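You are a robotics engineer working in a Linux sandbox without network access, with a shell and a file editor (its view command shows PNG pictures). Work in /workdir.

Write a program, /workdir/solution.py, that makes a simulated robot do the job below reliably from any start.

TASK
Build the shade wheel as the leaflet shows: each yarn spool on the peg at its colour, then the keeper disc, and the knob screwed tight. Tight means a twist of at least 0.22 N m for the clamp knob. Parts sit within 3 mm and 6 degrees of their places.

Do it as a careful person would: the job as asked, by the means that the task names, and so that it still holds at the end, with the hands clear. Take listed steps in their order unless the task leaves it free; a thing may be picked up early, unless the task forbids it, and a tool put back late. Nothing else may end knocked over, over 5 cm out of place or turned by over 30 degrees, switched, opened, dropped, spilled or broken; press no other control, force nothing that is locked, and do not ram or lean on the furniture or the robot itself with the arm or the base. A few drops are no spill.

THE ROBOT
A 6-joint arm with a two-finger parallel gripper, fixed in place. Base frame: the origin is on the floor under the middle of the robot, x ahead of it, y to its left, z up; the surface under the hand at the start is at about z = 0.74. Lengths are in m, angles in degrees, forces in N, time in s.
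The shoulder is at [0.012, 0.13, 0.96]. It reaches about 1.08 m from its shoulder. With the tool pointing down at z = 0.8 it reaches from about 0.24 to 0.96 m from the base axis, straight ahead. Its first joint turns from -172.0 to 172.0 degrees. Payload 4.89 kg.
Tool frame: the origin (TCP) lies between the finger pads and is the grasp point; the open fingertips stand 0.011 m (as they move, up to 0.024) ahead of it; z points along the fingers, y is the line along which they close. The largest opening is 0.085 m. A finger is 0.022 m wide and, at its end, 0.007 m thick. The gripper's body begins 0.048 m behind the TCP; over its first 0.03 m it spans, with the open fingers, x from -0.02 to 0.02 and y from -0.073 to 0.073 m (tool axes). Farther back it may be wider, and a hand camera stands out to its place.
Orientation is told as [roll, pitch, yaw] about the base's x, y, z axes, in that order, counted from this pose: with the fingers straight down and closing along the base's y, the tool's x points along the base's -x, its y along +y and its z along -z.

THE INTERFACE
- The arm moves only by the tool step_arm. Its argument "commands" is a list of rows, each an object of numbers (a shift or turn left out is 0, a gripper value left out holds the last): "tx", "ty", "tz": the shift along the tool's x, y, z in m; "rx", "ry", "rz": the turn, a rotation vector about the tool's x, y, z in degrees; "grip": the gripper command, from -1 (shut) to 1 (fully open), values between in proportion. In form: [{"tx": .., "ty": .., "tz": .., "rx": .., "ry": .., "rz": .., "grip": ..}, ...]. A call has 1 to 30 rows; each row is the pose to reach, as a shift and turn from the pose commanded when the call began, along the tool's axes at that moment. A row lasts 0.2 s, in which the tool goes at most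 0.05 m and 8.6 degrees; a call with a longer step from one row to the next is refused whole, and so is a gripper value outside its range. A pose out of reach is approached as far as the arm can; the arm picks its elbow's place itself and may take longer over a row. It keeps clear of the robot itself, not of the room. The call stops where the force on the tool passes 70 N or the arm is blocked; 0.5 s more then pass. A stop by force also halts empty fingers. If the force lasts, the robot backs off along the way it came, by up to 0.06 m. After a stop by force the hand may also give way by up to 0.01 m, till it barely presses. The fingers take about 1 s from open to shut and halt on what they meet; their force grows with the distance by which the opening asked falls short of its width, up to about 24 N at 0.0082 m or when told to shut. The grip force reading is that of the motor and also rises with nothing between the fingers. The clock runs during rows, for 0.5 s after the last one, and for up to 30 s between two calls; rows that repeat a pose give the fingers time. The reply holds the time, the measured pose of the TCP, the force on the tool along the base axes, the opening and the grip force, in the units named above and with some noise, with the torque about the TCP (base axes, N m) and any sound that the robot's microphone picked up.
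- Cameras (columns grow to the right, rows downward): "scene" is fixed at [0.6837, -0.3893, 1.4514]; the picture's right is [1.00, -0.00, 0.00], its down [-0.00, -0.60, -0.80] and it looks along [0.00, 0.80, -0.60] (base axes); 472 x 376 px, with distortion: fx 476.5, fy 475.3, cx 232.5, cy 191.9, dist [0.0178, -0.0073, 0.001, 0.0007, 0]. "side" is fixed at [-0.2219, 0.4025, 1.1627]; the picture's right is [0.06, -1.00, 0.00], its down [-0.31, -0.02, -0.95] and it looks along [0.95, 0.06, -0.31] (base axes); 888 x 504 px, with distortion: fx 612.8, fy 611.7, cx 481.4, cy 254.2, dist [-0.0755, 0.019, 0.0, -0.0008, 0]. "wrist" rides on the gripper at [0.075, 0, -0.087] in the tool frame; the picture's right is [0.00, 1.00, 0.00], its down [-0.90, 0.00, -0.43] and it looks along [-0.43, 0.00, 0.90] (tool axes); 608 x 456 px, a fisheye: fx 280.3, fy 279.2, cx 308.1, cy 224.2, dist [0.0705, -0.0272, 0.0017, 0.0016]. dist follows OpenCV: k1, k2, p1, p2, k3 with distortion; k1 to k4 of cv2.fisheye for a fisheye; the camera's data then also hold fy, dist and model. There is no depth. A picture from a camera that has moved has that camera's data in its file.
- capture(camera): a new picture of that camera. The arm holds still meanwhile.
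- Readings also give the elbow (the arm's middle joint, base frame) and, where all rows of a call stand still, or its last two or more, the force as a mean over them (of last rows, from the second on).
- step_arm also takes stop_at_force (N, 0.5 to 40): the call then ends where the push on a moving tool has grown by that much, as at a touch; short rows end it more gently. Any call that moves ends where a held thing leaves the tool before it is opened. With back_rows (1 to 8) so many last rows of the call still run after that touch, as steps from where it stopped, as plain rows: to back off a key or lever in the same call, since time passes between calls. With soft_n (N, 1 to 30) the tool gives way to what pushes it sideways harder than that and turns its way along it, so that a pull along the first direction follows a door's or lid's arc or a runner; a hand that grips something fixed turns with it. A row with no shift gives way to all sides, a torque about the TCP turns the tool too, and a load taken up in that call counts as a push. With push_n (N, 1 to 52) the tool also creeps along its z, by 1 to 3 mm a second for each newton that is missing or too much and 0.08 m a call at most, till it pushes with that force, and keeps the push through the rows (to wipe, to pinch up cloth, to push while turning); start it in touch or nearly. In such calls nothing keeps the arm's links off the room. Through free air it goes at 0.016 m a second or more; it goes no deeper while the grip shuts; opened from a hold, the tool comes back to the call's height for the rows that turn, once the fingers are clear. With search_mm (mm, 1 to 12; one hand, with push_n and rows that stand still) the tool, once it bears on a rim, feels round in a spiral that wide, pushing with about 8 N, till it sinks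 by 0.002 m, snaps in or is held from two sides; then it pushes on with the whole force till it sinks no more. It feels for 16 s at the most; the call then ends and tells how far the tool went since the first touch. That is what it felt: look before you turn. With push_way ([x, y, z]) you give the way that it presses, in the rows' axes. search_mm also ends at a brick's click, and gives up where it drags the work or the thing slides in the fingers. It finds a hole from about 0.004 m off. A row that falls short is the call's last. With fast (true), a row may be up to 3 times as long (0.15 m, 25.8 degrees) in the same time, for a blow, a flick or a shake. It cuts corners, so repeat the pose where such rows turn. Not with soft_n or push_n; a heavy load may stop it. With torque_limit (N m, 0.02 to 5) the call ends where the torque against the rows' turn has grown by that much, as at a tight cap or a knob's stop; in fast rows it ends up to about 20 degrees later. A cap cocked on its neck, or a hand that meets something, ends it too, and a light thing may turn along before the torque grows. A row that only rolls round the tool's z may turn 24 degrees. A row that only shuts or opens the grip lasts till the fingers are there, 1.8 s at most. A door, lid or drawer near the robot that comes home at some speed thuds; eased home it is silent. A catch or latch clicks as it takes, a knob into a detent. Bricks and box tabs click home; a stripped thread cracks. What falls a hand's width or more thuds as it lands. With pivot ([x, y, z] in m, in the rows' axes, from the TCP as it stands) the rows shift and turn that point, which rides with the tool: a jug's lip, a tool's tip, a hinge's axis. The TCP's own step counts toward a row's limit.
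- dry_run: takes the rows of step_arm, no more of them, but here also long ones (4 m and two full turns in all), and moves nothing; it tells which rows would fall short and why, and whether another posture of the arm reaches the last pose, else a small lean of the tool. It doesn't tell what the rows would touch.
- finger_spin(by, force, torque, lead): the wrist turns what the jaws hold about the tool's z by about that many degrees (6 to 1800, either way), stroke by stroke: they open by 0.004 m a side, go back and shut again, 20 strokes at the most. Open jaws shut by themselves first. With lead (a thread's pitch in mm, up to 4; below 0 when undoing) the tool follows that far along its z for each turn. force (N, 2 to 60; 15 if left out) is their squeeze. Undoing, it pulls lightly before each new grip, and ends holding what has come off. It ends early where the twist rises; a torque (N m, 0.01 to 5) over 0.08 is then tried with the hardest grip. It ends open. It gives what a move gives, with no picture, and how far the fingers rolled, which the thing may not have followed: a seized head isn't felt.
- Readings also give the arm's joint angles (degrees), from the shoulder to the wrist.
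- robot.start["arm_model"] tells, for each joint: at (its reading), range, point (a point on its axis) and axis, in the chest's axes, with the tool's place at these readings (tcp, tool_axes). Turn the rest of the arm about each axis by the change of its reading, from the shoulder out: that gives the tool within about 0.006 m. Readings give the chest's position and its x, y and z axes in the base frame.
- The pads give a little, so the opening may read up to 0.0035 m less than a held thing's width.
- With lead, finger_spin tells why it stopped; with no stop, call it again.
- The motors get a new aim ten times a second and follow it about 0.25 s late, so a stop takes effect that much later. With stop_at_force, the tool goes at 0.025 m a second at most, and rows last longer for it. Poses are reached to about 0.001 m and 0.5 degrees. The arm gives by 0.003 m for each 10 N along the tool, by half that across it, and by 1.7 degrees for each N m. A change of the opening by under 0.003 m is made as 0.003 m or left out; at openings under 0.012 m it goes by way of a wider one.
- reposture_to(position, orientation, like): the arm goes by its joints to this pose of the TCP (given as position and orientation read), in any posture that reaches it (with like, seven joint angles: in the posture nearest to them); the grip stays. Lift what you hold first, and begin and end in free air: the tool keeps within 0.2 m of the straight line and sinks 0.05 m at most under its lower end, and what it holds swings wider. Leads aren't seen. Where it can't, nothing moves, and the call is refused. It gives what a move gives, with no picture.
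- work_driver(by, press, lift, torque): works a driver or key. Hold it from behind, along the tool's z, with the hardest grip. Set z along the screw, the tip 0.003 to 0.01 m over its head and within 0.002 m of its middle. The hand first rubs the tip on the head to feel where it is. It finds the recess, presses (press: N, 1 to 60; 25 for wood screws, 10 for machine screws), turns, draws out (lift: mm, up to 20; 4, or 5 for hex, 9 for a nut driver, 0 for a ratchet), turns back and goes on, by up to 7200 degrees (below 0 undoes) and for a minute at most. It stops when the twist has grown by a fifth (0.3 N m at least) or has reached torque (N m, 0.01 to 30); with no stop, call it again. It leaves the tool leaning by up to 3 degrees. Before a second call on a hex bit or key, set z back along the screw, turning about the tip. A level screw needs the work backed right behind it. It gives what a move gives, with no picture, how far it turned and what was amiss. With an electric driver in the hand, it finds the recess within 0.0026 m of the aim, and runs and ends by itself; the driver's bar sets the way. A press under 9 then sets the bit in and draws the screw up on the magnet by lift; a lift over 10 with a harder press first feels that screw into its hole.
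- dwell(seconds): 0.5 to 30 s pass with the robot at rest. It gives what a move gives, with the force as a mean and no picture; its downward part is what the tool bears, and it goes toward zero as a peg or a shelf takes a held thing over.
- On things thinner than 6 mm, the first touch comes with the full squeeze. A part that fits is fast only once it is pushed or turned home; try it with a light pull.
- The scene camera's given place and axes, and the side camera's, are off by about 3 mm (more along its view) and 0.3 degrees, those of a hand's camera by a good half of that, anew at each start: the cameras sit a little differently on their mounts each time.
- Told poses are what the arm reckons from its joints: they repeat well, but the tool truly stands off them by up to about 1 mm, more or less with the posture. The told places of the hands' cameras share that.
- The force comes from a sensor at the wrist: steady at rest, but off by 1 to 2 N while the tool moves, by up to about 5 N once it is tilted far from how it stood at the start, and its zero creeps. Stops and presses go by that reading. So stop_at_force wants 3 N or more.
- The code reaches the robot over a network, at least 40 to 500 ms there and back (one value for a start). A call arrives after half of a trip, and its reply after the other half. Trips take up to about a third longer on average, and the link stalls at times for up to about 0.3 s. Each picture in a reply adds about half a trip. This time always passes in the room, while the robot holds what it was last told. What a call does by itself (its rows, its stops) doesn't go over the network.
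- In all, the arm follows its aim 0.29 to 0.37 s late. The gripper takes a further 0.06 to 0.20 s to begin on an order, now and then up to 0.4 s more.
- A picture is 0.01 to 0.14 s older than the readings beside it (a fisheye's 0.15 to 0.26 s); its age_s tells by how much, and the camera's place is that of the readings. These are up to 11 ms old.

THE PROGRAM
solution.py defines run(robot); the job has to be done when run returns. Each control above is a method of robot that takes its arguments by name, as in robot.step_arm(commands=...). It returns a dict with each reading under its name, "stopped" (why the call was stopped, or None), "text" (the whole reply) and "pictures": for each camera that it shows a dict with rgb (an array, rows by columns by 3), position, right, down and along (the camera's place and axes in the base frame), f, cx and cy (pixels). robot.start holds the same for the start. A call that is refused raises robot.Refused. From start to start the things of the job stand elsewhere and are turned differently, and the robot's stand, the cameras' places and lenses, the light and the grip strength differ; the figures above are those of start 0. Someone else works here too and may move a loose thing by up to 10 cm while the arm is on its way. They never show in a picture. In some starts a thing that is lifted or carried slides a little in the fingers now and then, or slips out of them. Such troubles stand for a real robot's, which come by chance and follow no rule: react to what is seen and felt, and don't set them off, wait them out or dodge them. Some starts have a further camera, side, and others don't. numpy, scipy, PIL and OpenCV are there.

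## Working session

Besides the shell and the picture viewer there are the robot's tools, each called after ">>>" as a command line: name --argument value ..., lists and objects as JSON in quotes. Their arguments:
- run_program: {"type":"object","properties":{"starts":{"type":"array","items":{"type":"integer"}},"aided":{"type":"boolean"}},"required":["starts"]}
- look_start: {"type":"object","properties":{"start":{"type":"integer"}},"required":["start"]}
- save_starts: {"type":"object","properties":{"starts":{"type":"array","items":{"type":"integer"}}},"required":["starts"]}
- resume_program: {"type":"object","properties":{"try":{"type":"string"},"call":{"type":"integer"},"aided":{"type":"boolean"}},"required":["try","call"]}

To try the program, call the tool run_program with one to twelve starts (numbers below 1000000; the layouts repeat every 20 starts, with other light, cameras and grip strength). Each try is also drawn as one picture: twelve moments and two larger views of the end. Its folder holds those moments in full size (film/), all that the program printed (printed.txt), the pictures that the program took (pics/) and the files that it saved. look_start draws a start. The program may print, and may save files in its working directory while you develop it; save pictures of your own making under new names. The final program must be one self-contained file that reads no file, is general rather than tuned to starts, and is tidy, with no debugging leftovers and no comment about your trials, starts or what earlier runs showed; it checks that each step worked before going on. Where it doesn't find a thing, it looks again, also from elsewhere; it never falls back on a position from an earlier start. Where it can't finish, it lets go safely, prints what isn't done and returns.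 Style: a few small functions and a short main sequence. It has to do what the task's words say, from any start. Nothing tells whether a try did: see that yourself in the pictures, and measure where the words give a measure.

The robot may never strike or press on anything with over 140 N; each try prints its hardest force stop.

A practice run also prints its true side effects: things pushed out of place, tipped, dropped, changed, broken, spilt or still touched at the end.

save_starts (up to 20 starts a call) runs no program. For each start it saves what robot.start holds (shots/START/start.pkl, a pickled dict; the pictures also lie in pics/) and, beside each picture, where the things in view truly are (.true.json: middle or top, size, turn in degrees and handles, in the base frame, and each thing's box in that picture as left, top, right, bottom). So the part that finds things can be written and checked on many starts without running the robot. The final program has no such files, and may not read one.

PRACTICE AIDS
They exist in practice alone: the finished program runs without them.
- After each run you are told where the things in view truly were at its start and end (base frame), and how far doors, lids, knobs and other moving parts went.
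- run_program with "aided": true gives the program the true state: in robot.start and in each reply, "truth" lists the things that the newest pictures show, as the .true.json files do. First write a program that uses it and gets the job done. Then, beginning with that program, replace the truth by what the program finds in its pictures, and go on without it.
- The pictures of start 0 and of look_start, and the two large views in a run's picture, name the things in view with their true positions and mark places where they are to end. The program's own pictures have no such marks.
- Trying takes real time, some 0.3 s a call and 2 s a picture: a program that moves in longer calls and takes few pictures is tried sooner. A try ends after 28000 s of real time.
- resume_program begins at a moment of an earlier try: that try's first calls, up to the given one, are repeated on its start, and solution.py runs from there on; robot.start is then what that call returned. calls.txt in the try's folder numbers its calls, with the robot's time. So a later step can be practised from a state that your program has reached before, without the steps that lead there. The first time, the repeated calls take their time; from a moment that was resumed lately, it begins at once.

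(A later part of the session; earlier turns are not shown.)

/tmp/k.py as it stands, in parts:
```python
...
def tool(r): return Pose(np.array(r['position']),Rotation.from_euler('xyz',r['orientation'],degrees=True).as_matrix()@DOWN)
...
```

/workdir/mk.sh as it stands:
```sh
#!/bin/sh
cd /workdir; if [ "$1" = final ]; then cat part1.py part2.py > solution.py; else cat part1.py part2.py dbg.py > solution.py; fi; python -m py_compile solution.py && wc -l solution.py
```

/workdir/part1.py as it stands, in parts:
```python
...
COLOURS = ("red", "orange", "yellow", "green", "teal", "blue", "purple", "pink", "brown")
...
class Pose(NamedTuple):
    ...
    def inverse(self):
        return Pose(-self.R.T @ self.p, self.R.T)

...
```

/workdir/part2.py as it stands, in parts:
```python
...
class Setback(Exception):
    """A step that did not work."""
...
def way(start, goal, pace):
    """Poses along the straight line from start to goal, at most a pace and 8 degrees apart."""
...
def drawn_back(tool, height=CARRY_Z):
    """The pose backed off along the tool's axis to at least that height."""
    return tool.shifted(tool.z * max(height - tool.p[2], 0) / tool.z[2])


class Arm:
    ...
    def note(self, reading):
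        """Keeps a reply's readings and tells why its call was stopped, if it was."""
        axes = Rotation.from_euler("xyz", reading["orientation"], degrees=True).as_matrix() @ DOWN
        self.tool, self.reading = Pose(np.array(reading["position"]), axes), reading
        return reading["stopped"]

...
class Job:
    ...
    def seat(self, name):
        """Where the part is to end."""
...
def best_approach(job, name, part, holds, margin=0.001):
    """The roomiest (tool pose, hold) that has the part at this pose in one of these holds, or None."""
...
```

>>> run_program --starts '[46,66,52,72,27,28,30,37,20,25]'

```text
start 46: the program ran to its end; ended at 870 s after 440 calls; force stops 0; side effects: none; picture: runs/014_start46/film.png
truly, at the start (base frame, m): wheel base middle [0.591, 0.471, 0.803], turned -45.0 degrees; red yarn spool middle [0.346, 0.54, 0.771], turned 6.0 degrees; orange yarn spool middle [0.61, 0.081, 0.762], turned 15.0 degrees; yellow yarn spool middle [0.535, 0.769, 0.757], turned -53.0 degrees; green yarn spool middle [0.518, 0.293, 0.771], turned -168.0 degrees; teal yarn spool middle [0.308, 0.584, 0.771], turned 135.0 degrees; blue yarn spool middle [0.529, 0.649, 0.771], turned -146.0 degrees; purple yarn spool middle [0.686, 0.315, 0.771], turned -146.0 degrees; pink yarn spool middle [0.351, 0.663, 0.771], turned 75.0 degrees; brown yarn spool middle [0.433, 0.551, 0.771], turned -137.0 degrees; keeper disc middle [0.817, 0.273, 0.76], turned 135.0 degrees; clamp knob middle [0.725, 0.389, 0.762], turned -48.0 degrees
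truly, at the end (base frame, m): wheel base middle [0.591, 0.471, 0.803], turned -45.0 degrees; red yarn spool middle [0.542, 0.422, 0.795], turned -121.0 degrees; orange yarn spool middle [0.585, 0.401, 0.795], turned -3.0 degrees; yellow yarn spool middle [0.631, 0.414, 0.795], turned -75.0 degrees; green yarn spool middle [0.658, 0.452, 0.795], turned -160.0 degrees; teal yarn spool middle [0.654, 0.5, 0.795], turned 159.0 degrees; blue yarn spool middle [0.621, 0.535, 0.795], turned 131.0 degrees; purple yarn spool middle [0.573, 0.539, 0.795], turned -151.0 degrees; pink yarn spool middle [0.534, 0.511, 0.795], turned 65.0 degrees; brown yarn spool middle [0.521, 0.465, 0.795], turned -11.0 degrees; keeper disc middle [0.591, 0.471, 0.83], turned 157.0 degrees; clamp knob middle [0.591, 0.471, 0.855], turned -19.0 degrees; yarn board middle [0.57, 0.45, 0.744], turned -45.0 degrees; shade wheel leaflet middle [0.766, 0.646, 0.873], turned -45.0 degrees
yellow: stopped in row 10: the held thing left the tool; the commanded pose is now the measured one
brown: stopped in row 5: the held thing left the tool; the commanded pose is now the measured one
The shade wheel is built and its knob is tight.

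start 66: the program ran to its end; ended at 932 s after 432 calls; force stops 0; side effects: none; picture: runs/014_start66/film.png
truly, at the start (base frame, m): wheel base middle [0.591, 0.471, 0.803], turned -45.0 degrees; red yarn spool middle [0.346, 0.54, 0.771], turned 6.0 degrees; orange yarn spool middle [0.61, 0.081, 0.762], turned 15.0 degrees; yellow yarn spool middle [0.535, 0.769, 0.757], turned -53.0 degrees; green yarn spool middle [0.518, 0.293, 0.771], turned -168.0 degrees; teal yarn spool middle [0.308, 0.584, 0.771], turned 135.0 degrees; blue yarn spool middle [0.529, 0.649, 0.771], turned -146.0 degrees; purple yarn spool middle [0.686, 0.315, 0.771], turned -146.0 degrees; pink yarn spool middle [0.351, 0.663, 0.771], turned 75.0 degrees; brown yarn spool middle [0.433, 0.551, 0.771], turned -137.0 degrees; keeper disc middle [0.817, 0.273, 0.76], turned 135.0 degrees; clamp knob middle [0.725, 0.389, 0.762], turned -48.0 degrees
truly, at the end (base frame, m): wheel base middle [0.591, 0.471, 0.803], turned -45.0 degrees; red yarn spool middle [0.541, 0.421, 0.795], turned -116.0 degrees; orange yarn spool middle [0.585, 0.4, 0.795], turned 6.0 degrees; yellow yarn spool middle [0.631, 0.413, 0.795], turned -103.0 degrees; green yarn spool middle [0.659, 0.453, 0.795], turned -157.0 degrees; teal yarn spool middle [0.654, 0.5, 0.795], turned 160.0 degrees; blue yarn spool middle [0.621, 0.534, 0.795], turned 135.0 degrees; purple yarn spool middle [0.574, 0.538, 0.795], turned -155.0 degrees; pink yarn spool middle [0.534, 0.511, 0.795], turned 68.0 degrees; brown yarn spool middle [0.521, 0.465, 0.795], turned -97.0 degrees; keeper disc middle [0.591, 0.472, 0.83], turned 157.0 degrees; clamp knob middle [0.591, 0.471, 0.855], turned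 -34.0 degrees; yarn board middle [0.57, 0.45, 0.744], turned -45.0 degrees; shade wheel leaflet middle [0.766, 0.646, 0.873], turned -45.0 degrees
The shade wheel is built and its knob is tight.

start 52: the program ran to its end; ended at 832 s after 431 calls; force stops 0; side effects: none; picture: runs/014_start52/film.png
truly, at the start (base frame, m): wheel base middle [0.614, 0.418, 0.803], turned -135.0 degrees; red yarn spool middle [0.4, 0.512, 0.771], turned -44.0 degrees; orange yarn spool middle [0.756, 0.17, 0.771], turned -71.0 degrees; yellow yarn spool middle [0.556, 0.819, 0.757], turned 143.0 degrees; green yarn spool middle [0.655, 0.221, 0.771], turned 163.0 degrees; teal yarn spool middle [0.329, 0.629, 0.771], turned -6.0 degrees; blue yarn spool middle [0.59, 0.675, 0.771], turned -143.0 degrees; purple yarn spool middle [0.768, 0.322, 0.771], turned 135.0 degrees; pink yarn spool middle [0.384, 0.668, 0.771], turned -88.0 degrees; brown yarn spool middle [0.527, 0.583, 0.771], turned -103.0 degrees; keeper disc middle [0.876, 0.258, 0.76], turned -16.0 degrees; clamp knob middle [0.812, 0.38, 0.762], turned 80.0 degrees
truly, at the end (base frame, m): wheel base middle [0.614, 0.418, 0.803], turned -135.0 degrees; red yarn spool middle [0.564, 0.467, 0.795], turned -50.0 degrees; orange yarn spool middle [0.544, 0.423, 0.795], turned -28.0 degrees; yellow yarn spool middle [0.557, 0.377, 0.795], turned 179.0 degrees; green yarn spool middle [0.596, 0.35, 0.795], turned 128.0 degrees; teal yarn spool middle [0.644, 0.354, 0.795], turned -45.0 degrees; blue yarn spool middle [0.678, 0.388, 0.795], turned -157.0 degrees; purple yarn spool middle [0.682, 0.436, 0.795], turned -175.0 degrees; pink yarn spool middle [0.654, 0.476, 0.795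], turned -39.0 degrees; brown yarn spool middle [0.607, 0.487, 0.795], turned -144.0 degrees; keeper disc middle [0.615, 0.418, 0.83], turned 6.0 degrees; clamp knob middle [0.614, 0.418, 0.855], turned 72.0 degrees; yarn board middle [0.641, 0.45, 0.744], turned -45.0 degrees; shade wheel leaflet middle [0.831, 0.64, 0.873], turned -45.0 degrees
The shade wheel is built and its knob is tight.

start 72: the program ran to its end; ended at 876 s after 445 calls; force stops 0; side effects: none; picture: runs/014_start72/film.png
truly, at the start (base frame, m): wheel base middle [0.614, 0.418, 0.803], turned -135.0 degrees; red yarn spool middle [0.4, 0.512, 0.771], turned -44.0 degrees; orange yarn spool middle [0.756, 0.17, 0.771], turned -71.0 degrees; yellow yarn spool middle [0.556, 0.819, 0.757], turned 143.0 degrees; green yarn spool middle [0.655, 0.221, 0.771], turned 163.0 degrees; teal yarn spool middle [0.329, 0.629, 0.771], turned -6.0 degrees; blue yarn spool middle [0.59, 0.675, 0.771], turned -143.0 degrees; purple yarn spool middle [0.768, 0.322, 0.771], turned 135.0 degrees; pink yarn spool middle [0.384, 0.668, 0.771], turned -88.0 degrees; brown yarn spool middle [0.527, 0.583, 0.771], turned -103.0 degrees; keeper disc middle [0.876, 0.258, 0.76], turned -16.0 degrees; clamp knob middle [0.812, 0.38, 0.762], turned 80.0 degrees
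truly, at the end (base frame, m): wheel base middle [0.615, 0.418, 0.803], turned -135.0 degrees; red yarn spool middle [0.564, 0.466, 0.795], turned -52.0 degrees; orange yarn spool middle [0.545, 0.424, 0.795], turned -31.0 degrees; yellow yarn spool middle [0.557, 0.377, 0.795], turned -179.0 degrees; green yarn spool middle [0.597, 0.351, 0.795], turned 129.0 degrees; teal yarn spool middle [0.644, 0.355, 0.795], turned -48.0 degrees; blue yarn spool middle [0.678, 0.388, 0.795], turned -163.0 degrees; purple yarn spool middle [0.682, 0.436, 0.795], turned -177.0 degrees; pink yarn spool middle [0.654, 0.476, 0.795], turned -37.0 degrees; brown yarn spool middle [0.608, 0.488, 0.795], turned -153.0 degrees; keeper disc middle [0.615, 0.418, 0.83], turned -1.0 degrees; clamp knob middle [0.615, 0.418, 0.855], turned 77.0 degrees; yarn board middle [0.641, 0.45, 0.744], turned -45.0 degrees; shade wheel leaflet middle [0.831, 0.64, 0.873], turned -45.0 degrees
yellow: it has moved
The shade wheel is built and its knob is tight.

start 27: the program ran to its end; ended at 1028 s after 431 calls; force stops 0; side effects: none; picture: runs/014_start27/film.png
truly, at the start (base frame, m): wheel base middle [0.627, 0.436, 0.803], turned -45.0 degrees; red yarn spool middle [0.399, 0.536, 0.771], turned -115.0 degrees; orange yarn spool middle [0.736, 0.105, 0.771], turned 5.0 degrees; yellow yarn spool middle [0.488, 0.66, 0.771], turned 82.0 degrees; green yarn spool middle [0.54, 0.192, 0.757], turned -44.0 degrees; teal yarn spool middle [0.305, 0.513, 0.771], turned 4.0 degrees; blue yarn spool middle [0.538, 0.576, 0.771], turned 117.0 degrees; purple yarn spool middle [0.747, 0.308, 0.771], turned 111.0 degrees; pink yarn spool middle [0.377, 0.66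, 0.771], turned -40.0 degrees; brown yarn spool middle [0.471, 0.549, 0.771], turned 135.0 degrees; keeper disc middle [0.853, 0.238, 0.76], turned 135.0 degrees; clamp knob middle [0.811, 0.336, 0.762], turned -42.0 degrees; yarn board middle [0.605, 0.414, 0.744], turned -45.0 degrees
truly, at the end (base frame, m): wheel base middle [0.627, 0.436, 0.803], turned -45.0 degrees; red yarn spool middle [0.577, 0.386, 0.795], turned 171.0 degrees; orange yarn spool middle [0.62, 0.366, 0.795], turned -7.0 degrees; yellow yarn spool middle [0.667, 0.378, 0.795], turned 56.0 degrees; green yarn spool middle [0.695, 0.418, 0.795], turned 150.0 degrees; teal yarn spool middle [0.69, 0.464, 0.795], turned 19.0 degrees; blue yarn spool middle [0.657, 0.499, 0.795], turned 23.0 degrees; purple yarn spool middle [0.609, 0.503, 0.795], turned 100.0 degrees; pink yarn spool middle [0.57, 0.475, 0.795], turned -82.0 degrees; brown yarn spool middle [0.557, 0.429, 0.795], turned 172.0 degrees; keeper disc middle [0.627, 0.436, 0.83], turned 147.0 degrees; clamp knob middle [0.627, 0.436, 0.855], turned -43.0 degrees; yarn board middle [0.605, 0.414, 0.744], turned -45.0 degrees; shade wheel leaflet middle [0.787, 0.623, 0.873], turned -45.0 degrees
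The shade wheel is built and its knob is tight.

start 28: the program ran to its end; ended at 898 s after 440 calls; force stops 0; side effects: none; picture: runs/014_start28/film.png
truly, at the start (base frame, m): wheel base middle [0.641, 0.402, 0.803], turned 45.0 degrees; red yarn spool middle [0.352, 0.372, 0.757], turned 131.0 degrees; orange yarn spool middle [0.713, 0.105, 0.771], turned -139.0 degrees; yellow yarn spool middle [0.506, 0.641, 0.771], turned 135.0 degrees; green yarn spool middle [0.622, 0.204, 0.771], turned 79.0 degrees; teal yarn spool middle [0.328, 0.439, 0.767], turned 171.0 degrees; blue yarn spool middle [0.576, 0.612, 0.771], turned 111.0 degrees; purple yarn spool middle [0.771, 0.224, 0.771], turned 62.0 degrees; pink yarn spool middle [0.381, 0.61, 0.771], turned -70.0 degrees; brown yarn spool middle [0.489, 0.537, 0.771], turned 72.0 degrees; keeper disc middle [0.909, 0.197, 0.76], turned 149.0 degrees; clamp knob middle [0.866, 0.332, 0.762], turned 48.0 degrees; tie-dyed t-shirt middle [0.234, 0.724, 0.772], its own corners (two of the hem, then the upper outer ends) [[0.174, 0.777, 0.741], [0.231, 0.732, 0.741], [0.199, 0.62, 0.741], [0.249, 0.817, 0.741]], the middle of its top edge [0.277, 0.649, 0.745], 21% lying open
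truly, at the end (base frame, m): wheel base middle [0.641, 0.402, 0.803], turned 45.0 degrees; red yarn spool middle [0.69, 0.352, 0.795], turned 2.0 degrees; orange yarn spool middle [0.71, 0.395, 0.795], turned -89.0 degrees; yellow yarn spool middle [0.699, 0.442, 0.795], turned -167.0 degrees; green yarn spool middle [0.659, 0.47, 0.795], turned 42.0 degrees; teal yarn spool middle [0.611, 0.465, 0.795], turned 141.0 degrees; blue yarn spool middle [0.577, 0.431, 0.795], turned 103.0 degrees; purple yarn spool middle [0.573, 0.383, 0.795], turned 122.0 degrees; pink yarn spool middle [0.6, 0.344, 0.795], turned -170.0 degrees; brown yarn spool middle [0.646, 0.331, 0.795], turned 22.0 degrees; keeper disc middle [0.64, 0.402, 0.83], turned 168.0 degrees; clamp knob middle [0.641, 0.402, 0.855], turned 40.0 degrees; yarn board middle [0.641, 0.379, 0.744], turned -45.0 degrees; shade wheel leaflet middle [0.831, 0.569, 0.873], turned -45.0 degrees
The shade wheel is built and its knob is tight.

start 30: the program ran to its end; ended at 842 s after 433 calls; force stops 0; side effects: none; picture: runs/014_start30/film.png
truly, at the start (base frame, m): wheel base middle [0.52, 0.471, 0.803], turned -45.0 degrees; red yarn spool middle [0.194, 0.456, 0.762], turned -51.0 degrees; orange yarn spool middle [0.601, 0.204, 0.771], turned 89.0 degrees; yellow yarn spool middle [0.323, 0.739, 0.771], turned 163.0 degrees; green yarn spool middle [0.432, 0.228, 0.757], turned 134.0 degrees; teal yarn spool middle [0.151, 0.612, 0.771], turned 81.0 degrees; blue yarn spool middle [0.426, 0.672, 0.771], turned -172.0 degrees; purple yarn spool middle [0.612, 0.309, 0.771], turned 53.0 degrees; pink yarn spool middle [0.281, 0.672, 0.771], turned 75.0 degrees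; brown yarn spool middle [0.383, 0.554, 0.771], turned -121.0 degrees; keeper disc middle [0.762, 0.238, 0.76], turned 42.0 degrees; clamp knob middle [0.685, 0.419, 0.762], turned 132.0 degrees; tie-dyed t-shirt middle [0.092, 0.795, 0.772], its own corners (two of the hem, then the upper outer ends) [[0.033, 0.848, 0.741], [0.09, 0.802, 0.741], [0.057, 0.691, 0.741], [0.108, 0.888, 0.741]], the middle of its top edge [0.135, 0.719, 0.745], 21% lying open
truly, at the end (base frame, m): wheel base middle [0.52, 0.471, 0.803], turned -45.0 degrees; red yarn spool middle [0.471, 0.421, 0.795], turned -18.0 degrees; orange yarn spool middle [0.514, 0.401, 0.795], turned 64.0 degrees; yellow yarn spool middle [0.56, 0.413, 0.795], turned 132.0 degrees; green yarn spool middle [0.588, 0.452, 0.795], turned -97.0 degrees; teal yarn spool middle [0.584, 0.5, 0.795], turned 89.0 degrees; blue yarn spool middle [0.55, 0.534, 0.795], turned -107.0 degrees; purple yarn spool middle [0.502, 0.538, 0.795], turned 41.0 degrees; pink yarn spool middle [0.462, 0.511, 0.795], turned 59.0 degrees; brown yarn spool middle [0.45, 0.464, 0.795], turned -131.0 degrees; keeper disc middle [0.52, 0.471, 0.83], turned 67.0 degrees; clamp knob middle [0.52, 0.471, 0.855], turned 130.0 degrees; yarn board middle [0.499, 0.45, 0.744], turned -45.0 degrees; shade wheel leaflet middle [0.689, 0.64, 0.873], turned -45.0 degrees
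The shade wheel is built and its knob is tight.

start 37: the program ran to its end; ended at 999 s after 492 calls; force stops 0; side effects: none; picture: runs/014_start37/film.png
truly, at the start (base frame, m): wheel base middle [0.733, 0.4, 0.803], turned -45.0 degrees; red yarn spool middle [0.45, 0.433, 0.771], turned -171.0 degrees; orange yarn spool middle [0.799, 0.134, 0.771], turned -147.0 degrees; yellow yarn spool middle [0.578, 0.618, 0.771], turned -134.0 degrees; green yarn spool middle [0.682, 0.228, 0.771], turned -138.0 degrees; teal yarn spool middle [0.329, 0.469, 0.757], turned -42.0 degrees; blue yarn spool middle [0.646, 0.591, 0.771], turned 107.0 degrees; purple yarn spool middle [0.829, 0.283, 0.771], turned -36.0 degrees; pink yarn spool middle [0.47, 0.578, 0.771], turned 118.0 degrees; brown yarn spool middle [0.601, 0.492, 0.771], turned 9.0 degrees; keeper disc middle [0.959, 0.202, 0.76], turned 135.0 degrees; clamp knob middle [0.935, 0.342, 0.762], turned -135.0 degrees; tie-dyed t-shirt middle [0.304, 0.724, 0.772], its own corners (two of the hem, then the upper outer ends) [[0.245, 0.777, 0.741], [0.302, 0.732, 0.741], [0.269, 0.62, 0.741], [0.32, 0.817, 0.741]], the middle of its top edge [0.347, 0.649, 0.745], 21% lying open
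truly, at the end (base frame, m): wheel base middle [0.732, 0.4, 0.803], turned -45.0 degrees; red yarn spool middle [0.682, 0.351, 0.795], turned 125.0 degrees; orange yarn spool middle [0.726, 0.331, 0.795], turned -165.0 degrees; yellow yarn spool middle [0.772, 0.343, 0.795], turned -163.0 degrees; green yarn spool middle [0.8, 0.382, 0.795], turned -119.0 degrees; teal yarn spool middle [0.796, 0.429, 0.795], turned 103.0 degrees; blue yarn spool middle [0.762, 0.464, 0.795], turned 41.0 degrees; purple yarn spool middle [0.714, 0.468, 0.795], turned 8.0 degrees; pink yarn spool middle [0.675, 0.44, 0.795], turned 82.0 degrees; brown yarn spool middle [0.663, 0.394, 0.795], turned 97.0 degrees; keeper disc middle [0.732, 0.4, 0.83], turned 146.0 degrees; clamp knob middle [0.732, 0.4, 0.855], turned -138.0 degrees; yarn board middle [0.711, 0.379, 0.744], turned -45.0 degrees; shade wheel leaflet middle [0.903, 0.576, 0.873], turned -45.0 degrees
pink: it has moved
The shade wheel is built and its knob is tight.

start 20: the program ran to its end; ended at 1028 s after 431 calls; force stops 0; side effects: none; picture: runs/014_start20/film.png
truly, at the start (base frame, m): wheel base middle [0.697, 0.436, 0.803], turned -45.0 degrees; red yarn spool middle [0.416, 0.462, 0.771], turned 166.0 degrees; orange yarn spool middle [0.807, 0.122, 0.771], turned 145.0 degrees; yellow yarn spool middle [0.527, 0.702, 0.771], turned 0.0 degrees; green yarn spool middle [0.67, 0.199, 0.771], turned -90.0 degrees; teal yarn spool middle [0.34, 0.5, 0.767], turned 60.0 degrees; blue yarn spool middle [0.605, 0.612, 0.771], turned 135.0 degrees; purple yarn spool middle [0.812, 0.327, 0.771], turned 57.0 degrees; pink yarn spool middle [0.418, 0.607, 0.771], turned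 -12.0 degrees; brown yarn spool middle [0.536, 0.505, 0.771], turned -103.0 degrees; keeper disc middle [0.94, 0.225, 0.76], turned -47.0 degrees; clamp knob middle [0.887, 0.387, 0.762], turned 108.0 degrees
truly, at the end (base frame, m): wheel base middle [0.697, 0.435, 0.803], turned -45.0 degrees; red yarn spool middle [0.647, 0.386, 0.795], turned 95.0 degrees; orange yarn spool middle [0.691, 0.365, 0.795], turned 127.0 degrees; yellow yarn spool middle [0.737, 0.378, 0.795], turned -14.0 degrees; green yarn spool middle [0.765, 0.417, 0.795], turned -65.0 degrees; teal yarn spool middle [0.76, 0.465, 0.795], turned 79.0 degrees; blue yarn spool middle [0.727, 0.499, 0.795], turned 63.0 degrees; purple yarn spool middle [0.679, 0.503, 0.795], turned 83.0 degrees; pink yarn spool middle [0.639, 0.476, 0.795], turned -50.0 degrees; brown yarn spool middle [0.627, 0.429, 0.795], turned -64.0 degrees; keeper disc middle [0.698, 0.436, 0.83], turned -32.0 degrees; clamp knob middle [0.697, 0.435, 0.855], turned 89.0 degrees; yarn board middle [0.676, 0.414, 0.744], turned -45.0 degrees; shade wheel leaflet middle [0.866, 0.604, 0.873], turned -45.0 degrees
The shade wheel is built and its knob is tight.

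start 25: the program ran to its end; ended at 879 s after 399 calls; force stops 0; side effects: none; picture: runs/014_start25/film.png
truly, at the start (base frame, m): wheel base middle [0.627, 0.436, 0.803], turned -45.0 degrees; red yarn spool middle [0.357, 0.445, 0.771], turned -78.0 degrees; orange yarn spool middle [0.651, 0.112, 0.766], turned -26.0 degrees; yellow yarn spool middle [0.444, 0.709, 0.771], turned -68.0 degrees; green yarn spool middle [0.495, 0.233, 0.762], turned -87.0 degrees; teal yarn spool middle [0.257, 0.567, 0.771], turned 98.0 degrees; blue yarn spool middle [0.525, 0.646, 0.771], turned -99.0 degrees; purple yarn spool middle [0.721, 0.252, 0.771], turned -175.0 degrees; pink yarn spool middle [0.385, 0.597, 0.771], turned 45.0 degrees; brown yarn spool middle [0.481, 0.501, 0.771], turned 83.0 degrees; keeper disc middle [0.874, 0.229, 0.76], turned -60.0 degrees; clamp knob middle [0.787, 0.388, 0.762], turned -127.0 degrees; tie-dyed t-shirt middle [0.198, 0.76, 0.772], its own corners (two of the hem, then the upper outer ends) [[0.139, 0.813, 0.741], [0.196, 0.767, 0.741], [0.163, 0.655, 0.741], [0.214, 0.853, 0.741]], the middle of its top edge [0.241, 0.684, 0.745], 21% lying open
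truly, at the end (base frame, m): wheel base middle [0.626, 0.436, 0.803], turned -45.0 degrees; red yarn spool middle [0.577, 0.386, 0.795], turned -150.0 degrees; orange yarn spool middle [0.62, 0.366, 0.795], turned -36.0 degrees; yellow yarn spool middle [0.666, 0.378, 0.795], turned -87.0 degrees; green yarn spool middle [0.694, 0.417, 0.795], turned -65.0 degrees; teal yarn spool middle [0.69, 0.465, 0.795], turned 108.0 degrees; blue yarn spool middle [0.657, 0.499, 0.795], turned 180.0 degrees; purple yarn spool middle [0.609, 0.504, 0.795], turned -178.0 degrees; pink yarn spool middle [0.569, 0.476, 0.795], turned 9.0 degrees; brown yarn spool middle [0.557, 0.429, 0.795], turned 164.0 degrees; keeper disc middle [0.627, 0.436, 0.83], turned -43.0 degrees; clamp knob middle [0.626, 0.436, 0.855], turned -140.0 degrees; yarn board middle [0.605, 0.414, 0.744], turned -45.0 degrees; shade wheel leaflet middle [0.798, 0.609, 0.873], turned -46.0 degrees
yellow: it has moved
The shade wheel is built and its knob is tight.
```

```bash
cd /workdir; cp part1.py part1_b014.py; cp part2.py part2_b014.py; ls runs/014_start46 runs/014_start46/film; ls runs/014_start46/pics | grep -v "wrist\." ; for s in 46 66; do n=$(grep -n "locate yellow" runs/014_start$s/debug.txt | head -1 | cut -d: -f1); sed -n "$n,$((n+19))p" runs/014_start$s/debug.txt | grep -v "  measure " | cut -c1-165; echo; done
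```

```text
runs/014_start46:
calls.txt
debug.txt
film
film.png
lag.txt
pics
printed.txt
solution.py

runs/014_start46/film:
00_0s.png
01_38s.png
02_70s.png
03_111s.png
04_141s.png
05_202s.png
06_251s.png
07_350s.png
08_435s.png
09_602s.png
10_749s.png
11_870s.png
000_scene.json
000_scene.png
000_side.json
000_side.png
001_scene.json
001_scene.png
  locate yellow -> P([535.2, 769.9, 757.0] t88.6@37 x@36.7) 
   plan_grasp yellow -> (P([527.3, 767.5, 772.4] t28.1@17 x@-138.7), P([0.0, 0.0, 17.5] t65.0@180 x@0.0)) 
    pregrasp [0.9 0.2 0.3] sup 0.99
    call 176.1 [0.5279, 0.7674, 0.7726] [-11.3, -26.0, 41.6] [-0.8, -0.3, 1.6] [-0.02, 0.02, 0.01] 0.0467 0.1 None 
  pick yellow -> False 
  plan_rest -> P([404.9, 475.8, 783.3] t26.8@-40 x@115.4) 
  measure_hold -> True hold [ 0.6  0.2 16.6] tilt [-51.3   0. ] sup 0.85
  plan_rest -> P([405.1, 475.3, 782.5] t28.2@-41 x@115.0) 
    call 191.4 [0.4055, 0.4759, 0.791] [11.4, -26.1, -65.1] [-1.2, 0.2, 1.4] [0.03, -0.07, 0.08] 0.0355 41.2 None 
    call 193.4 [0.4059, 0.4755, 0.7825] [10.9, -26.1, -64.9] [-1.7, 0.1, 2.2] [0.04, -0.12, 0.12] 0.0355 41.9 TOUCH 
  locate yellow -> P([408.6, 469.9, 766.7] t88.5@-59 x@121.1) 
   plan_grasp yellow -> (P([413.7, 461.5, 776.0] t46.5@121 x@121.1), P([0.0, 0.0, 13.5] t45.0@180 x@180.0)) 
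    pregrasp [-0.7 -0.5 -0.4] sup 0.88
    call 221.2 [0.4128, 0.4611, 0.7752] [0.0, 46.6, -58.9] [3.7, -0.8, -0.5] [0.16, 0.38, 0.25] 0.0467 0.1 None 
  pick yellow -> False 
  plan_rest -> P([402.0, 467.5, 781.7] t45.0@20 x@-160.0) 
    call 228.5 [0.3829, 0.3824, 0.9104] [29.0, -0.2, -19.1] [1.4, -0.9, 0.9] [0.08, 0.2, 0.11] 0.0 24.0 stopped in row 10: the held thing left the tool; the commande
  locate yellow -> P([434.5, 400.3, 771.5] t0.0@0 x@-3.3) 

  locate yellow -> P([535.0, 769.5, 756.1] t88.5@37 x@36.6) 
   plan_grasp yellow -> (P([529.3, 768.9, 772.6] t19.3@6 x@-140.7), P([0.0, 0.0, 17.5] t75.0@180 x@0.0)) 
    pregrasp [ 0.5 -0.2  0.2] sup 0.86
    call 194.2 [0.5303, 0.769, 0.7727] [-10.5, -16.3, 39.2] [0.8, -0.9, -0.4] [0.09, 0.12, 0.07] 0.0471 0.1 None 
  pick yellow -> False 
  plan_rest -> P([414.8, 468.2, 783.9] t15.0@150 x@-30.0) 
  measure_hold -> True hold [ 0.2 -0.1 16.3] tilt [-55.   -0.1] sup 0.84
  plan_rest -> P([414.6, 468.2, 782.7] t16.2@150 x@-29.9) 
    call 211.8 [0.415, 0.4687, 0.7906] [0.1, -16.0, 150.2] [0.0, 0.3, -0.2] [-0.02, -0.02, 0.02] 0.0357 30.0 None 
    call 213.8 [0.4151, 0.4689, 0.7824] [-0.2, -16.4, 150.3] [-0.3, -0.2, 0.3] [0.07, -0.06, -0.02] 0.0357 29.9 TOUCH 
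  locate yellow -> P([410.3, 467.7, 766.6] t89.4@150 x@-30.4) 
   plan_grasp yellow -> (P([402.0, 472.5, 776.1] t45.6@-30 x@-30.4), P([0.0, 0.0, 13.5] t45.0@180 x@180.0)) 
    pregrasp [ 0.1 -0.2  0. ] sup 0.92
    call 242.5 [0.4015, 0.4724, 0.7762] [0.0, 45.7, 149.7] [0.3, -0.9, -0.5] [-0.01, 0.08, 0.09] 0.0477 0.0 None 
  pick yellow -> False 
  plan_rest -> P([401.9, 467.2, 781.1] t45.0@20 x@-160.0) 
  measure_hold -> True hold [-1.4  0.1 14.3] tilt [-39.4  -0.2] sup 0.68
  plan_rest -> P([400.8, 466.7, 780.9] t43.4@20 x@-159.8) 
    call 262.0 [0.4011, 0.4667, 0.7886] [-0.6, -43.5, 20.6] [1.7, -1.8, -1.2] [0.17, 0.17, 0.25] 0.0347 30.1 None 
```

View /workdir/runs/014_start46/film.png

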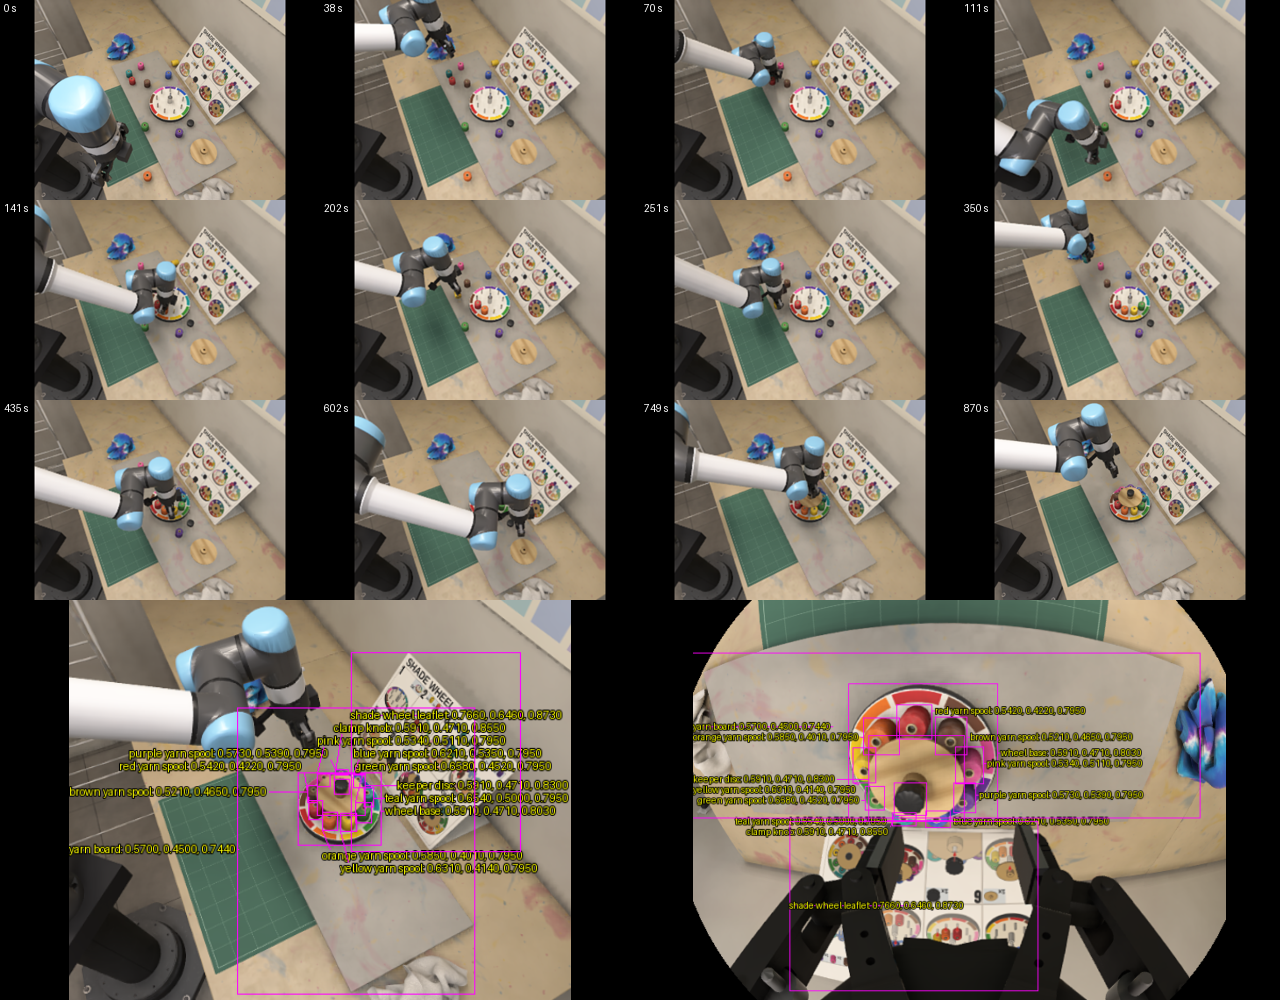

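```bash
cd /workdir && python - <<'EOF'
import re,glob,numpy as np,collections
rows=[];F=[]
for f in sorted(glob.glob('runs/01[134]_*/debug.txt')):
    run=f.split('/')[1]; name=None; plan=None
    for l in open(f):
        t=l.strip()
        if t.startswith('plan_grasp') and 'None' not in t:
            name=t.split()[1]; m=re.findall(r'P\(\[([^\]]*)\] t([\d.]+)',t); plan=(float(m[1][0].split(',')[2]),float(m[1][1]))
        if t.startswith('measure_hold') and plan:
            a=[float(x) for x in re.findall(r'-?\d+\.?\d*',t)]
            tilt=np.degrees(np.arcsin(min(1,abs(np.radians(a[3])))))
            rows.append((run,name,plan[1],round(a[0],1),round(a[2]-plan[0],1),round(tilt-plan[1],1),a[-1],'True' in t))
print(len(rows))
for r in rows:
    if abs(r[3])>1.8 or abs(r[4])>2 or (abs(r[5])>3 and r[2]<60) or r[6]<.62 or not r[7]: print(r)
EOF
grep -h "SETBACK" runs/014_*/debug.txt | cut -c1-60 | sort | uniq -c; grep -c survey runs/014_*/debug.txt | cut -d/ -f2,3 | tr '\n' ' '; grep -h measure_leaflet runs/014_*/debug.txt | awk '{print $NF}' | tr '\n' ' '
```

```text
246
('014_start27', 'green', 45.0, 0.0, 0.0, np.float64(-0.0), 0.47, False)
('014_start28', 'red', 45.0, 0.0, 0.0, np.float64(-0.0), 0.48, False)
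('014_start46', 'disc', 0.0, 0.6, 7.3, np.float64(0.2), 0.77, True)
      3    pick SETBACK it has moved
      1    slip_on SETBACK stopped in row 5: the held thing left the
014_start20/debug.txt:1 014_start25/debug.txt:1 014_start27/debug.txt:1 014_start28/debug.txt:2 014_start30/debug.txt:1 014_start37/debug.txt:1 014_start46/debug.txt:1 014_start52/debug.txt:1 014_start66/debug.txt:1 014_start72/debug.txt:1 0.577) 0.616) 0.613) 0.601) 0.604) 0.622) 0.622) 0.557) 0.592) 0.557) 
```

```bash
cd /workdir && n=$(grep -n "locate brown" runs/014_start46/debug.txt | head -1 | cut -d: -f1); sed -n "$n,$((n+42))p" runs/014_start46/debug.txt | grep -v "  measure " | cut -c1-170; grep -h -B3 -A3 "left the tool" runs/01[13]_*/debug.txt | grep "locate\|left the" | grep -v SETBACK | cut -c1-75 | head -20
```

```text
  locate brown -> P([433.7, 551.3, 771.7] t0.0@0 x@-98.6) 
   plan_grasp brown -> (P([433.7, 551.3, 785.2] t0.0@0 x@-128.6), P([0.0, 0.0, 13.5] t0.0@0 x@180.0)) 
    pregrasp [-0.2 -0.2  0.7] sup 0.99
    call 538.0 [0.4339, 0.5511, 0.786] [-0.2, -0.1, 51.4] [1.2, -0.8, 0.0] [0.14, 0.2, 0.01] 0.0473 0.1 None 
  pick brown -> True 
    call 543.2 [0.4971, 0.4885, 0.9098] [0.0, -0.1, 82.9] [1.6, -0.8, -0.1] [0.11, 0.23, 0.0] 0.0 33.2 stopped in row 5: the held thing left the tool; the commanded pose 
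   slip_on SETBACK stopped in row 5: the held thing left the tool; the commanded pose is now the measured one
  locate brown -> P([471.6, 539.2, 771.9] t0.0@0 x@-106.2) 
   plan_grasp brown -> (P([471.6, 539.2, 785.4] t0.0@0 x@153.8), P([0.0, 0.0, 13.5] t0.0@0 x@180.0)) 
    pregrasp [-0.1 -0.1  0.5] sup 0.89
    call 563.0 [0.4717, 0.5389, 0.7854] [-0.3, -0.2, -25.9] [1.4, 0.1, 0.1] [-0.01, 0.2, 0.0] 0.0473 0.0 None 
  pick brown -> True 
   measure_hold -> True hold [-0.5 -0.1 14.1] tilt [-0.9 -0.1] sup 0.74
   track_wheel -> True P([590.7, 470.8, 774.2] t0.0@8 x@-135.1) sup 0.58
    call 575.5 [0.5213, 0.4642, 0.8532] [-0.3, -1.0, 95.0] [1.6, -0.6, -0.1] [0.07, 0.24, 0.01] 0.0348 42.2 None 
    call 581.2 [0.5208, 0.464, 0.8135] [-0.2, -1.0, 95.0] [1.8, -0.2, -0.3] [0.08, 0.2, 0.0] 0.0348 41.9 None 
    call 582.8 [0.5211, 0.4642, 0.8096] [-0.3, -1.0, 95.0] [1.5, 0.1, 0.5] [0.01, 0.22, 0.02] 0.0348 41.6 TOUCH 
  slip_on -> None 
   track_wheel -> True P([590.8, 471.0, 774.2] t0.0@9 x@-135.1) sup 0.54
  locate brown -> P([521.0, 464.9, 796.1] t0.0@0 x@-177.5) 
 mount brown -> None 
  locate disc -> P([817.6, 273.3, 761.1] t0.0@0 x@-6.1) 
   plan_grasp disc -> (P([817.6, 273.3, 780.6] t0.0@0 x@-156.1), P([0.0, 0.0, 19.5] t0.0@0 x@180.0)) 
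    pregrasp [-0.5 -0.  -0.1] sup 0.89
    call 613.0 [0.8176, 0.2729, 0.7808] [-0.1, 0.0, 23.6] [1.4, 0.2, 0.0] [-0.01, 0.22, 0.0] 0.0428 0.2 None 
  pick disc -> True 
   measure_hold -> True hold [ 0.6  0.3 26.8] tilt [ 0.2 -0.1] sup 0.77
   track_wheel -> True P([590.8, 471.1, 774.2] t0.0@8 x@-135.1) sup 0.43
    call 621.6 [0.5913, 0.4716, 0.9022] [0.0, 0.0, 44.8] [1.3, -0.1, -0.3] [0.03, 0.2, 0.01] 0.0295 41.7 None 
    call 627.3 [0.5914, 0.4715, 0.8626] [0.0, 0.1, 44.8] [1.3, 0.2, 0.4] [-0.02, 0.19, 0.0] 0.0295 41.7 None 
    call 629.4 [0.5914, 0.4714, 0.8578] [0.0, 0.0, 44.8] [1.2, -0.6, 0.9] [0.12, 0.14, 0.0] 0.0295 42.0 TOUCH 
  slip_on -> None 
   track_wheel -> True P([590.7, 471.0, 774.2] t0.0@8 x@-135.1) sup 0.54
  locate disc -> P([590.5, 471.1, 831.5] t0.0@0 x@-137.6) 
 mount disc -> None 
  locate knob -> P([725.6, 389.3, 761.8] t0.0@0 x@-92.4) 
   plan_grasp knob -> (P([725.6, 389.3, 777.3] t0.0@0 x@177.6), P([0.0, 0.0, 15.5] t0.0@0 x@180.0)) 
    pregrasp [-0.1 -0.2  0.1] sup 0.98
  locate purple -> P([828.5, 282.9, 771.2] t0.0@0 x@58.1) 
    call 434.4 [0.8284, 0.2829, 0.8726] [0.2, 0.0, -31.7] [0.2, 0.2, -0.1] 
  locate purple -> P([828.4, 282.8, 771.4] t0.0@0 x@-65.1) 
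  locate yellow -> P([444.5, 709.5, 771.8] t0.0@0 x@62.7) 
    call 191.1 [0.4445, 0.7096, 0.8808] [0.1, -0.1, 63.0] [-0.3, -1.1, -0.9
  locate yellow -> P([444.7, 710.0, 772.1] t0.0@0 x@32.1) 
  locate disc -> P([874.9, 229.3, 761.1] t0.0@0 x@2.2) 
    call 603.8 [0.8743, 0.2292, 0.8705] [-0.1, 0.0, 12.4] [-0.7, -1.1, -0.3
  locate disc -> P([873.8, 229.0, 761.3] t0.0@0 x@34.9) 
    call 235.1 [0.5613, 0.2163, 0.9098] [0.1, -0.1, 24.6] [-0.1, 0.1, -0.7]
  locate green -> P([578.1, 225.3, 773.0] t0.0@0 x@-50.4) 
    call 121.5 [0.5249, -0.2773, 0.9106] [-0.2, 0.0, -49.0] [-0.2, -0.2, -0
  locate orange -> P([471.7, -326.4, 773.1] t0.0@0 x@178.1) 
    call 486.7 [0.5041, 0.7193, 0.8815] [-0.3, 0.3, 58.1] [-1.0, 1.2, 0.0] 
  locate blue -> P([506.1, 721.0, 772.8] t0.0@0 x@-129.9) 
```

```bash
cd /workdir && cat > drop.py <<'EOF'

# ---------------------------------------------------------------- DEBUG: forced drops (development only)
def _drops():
    g = globals(); slip0 = g["slip_on"]; st = {}
    def slip(job):
        if not st:
            rng = np.random.default_rng(int(abs(job.arm.robot.start["position"][0]) * 1e4))
            for n in [*rng.choice(COLOURS, 2, replace=False), "disc", "knob"]: st[str(n)] = rng.uniform(.25, 1.1)
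            st["_"] = 0
        f = st.pop(job.held, None)
        if f is None: return slip0(job)
        arm = job.arm; a = best_approach(job, job.held, job.seat(job.held), [job.hold])
        poses = way(arm.tool, drawn_back(a[0]), .04); poses += [poses[-1]] * 3; k = int(f * (len(poses) - 3)) - 1
        rows = []
        for i, p in enumerate(poses[:30]):
            s = arm.tool.inverse() @ p
            rows.append(dict(zip(("tx", "ty", "tz", "rx", "ry", "rz"), map(float, (*s.p, *Rotation.from_matrix(s.R).as_rotvec(degrees=True))))))
            if i >= k: rows[-1]["grip"] = .3
        arm.note(arm.robot.step_arm(commands=rows))
        raise Setback(f"DROP {f:.2f}")
    g["slip_on"] = slip
_drops()
EOF
cat part1.py part2.py dbg.py drop.py > solution.py; python -m py_compile solution.py
```

```text
(no output)
```

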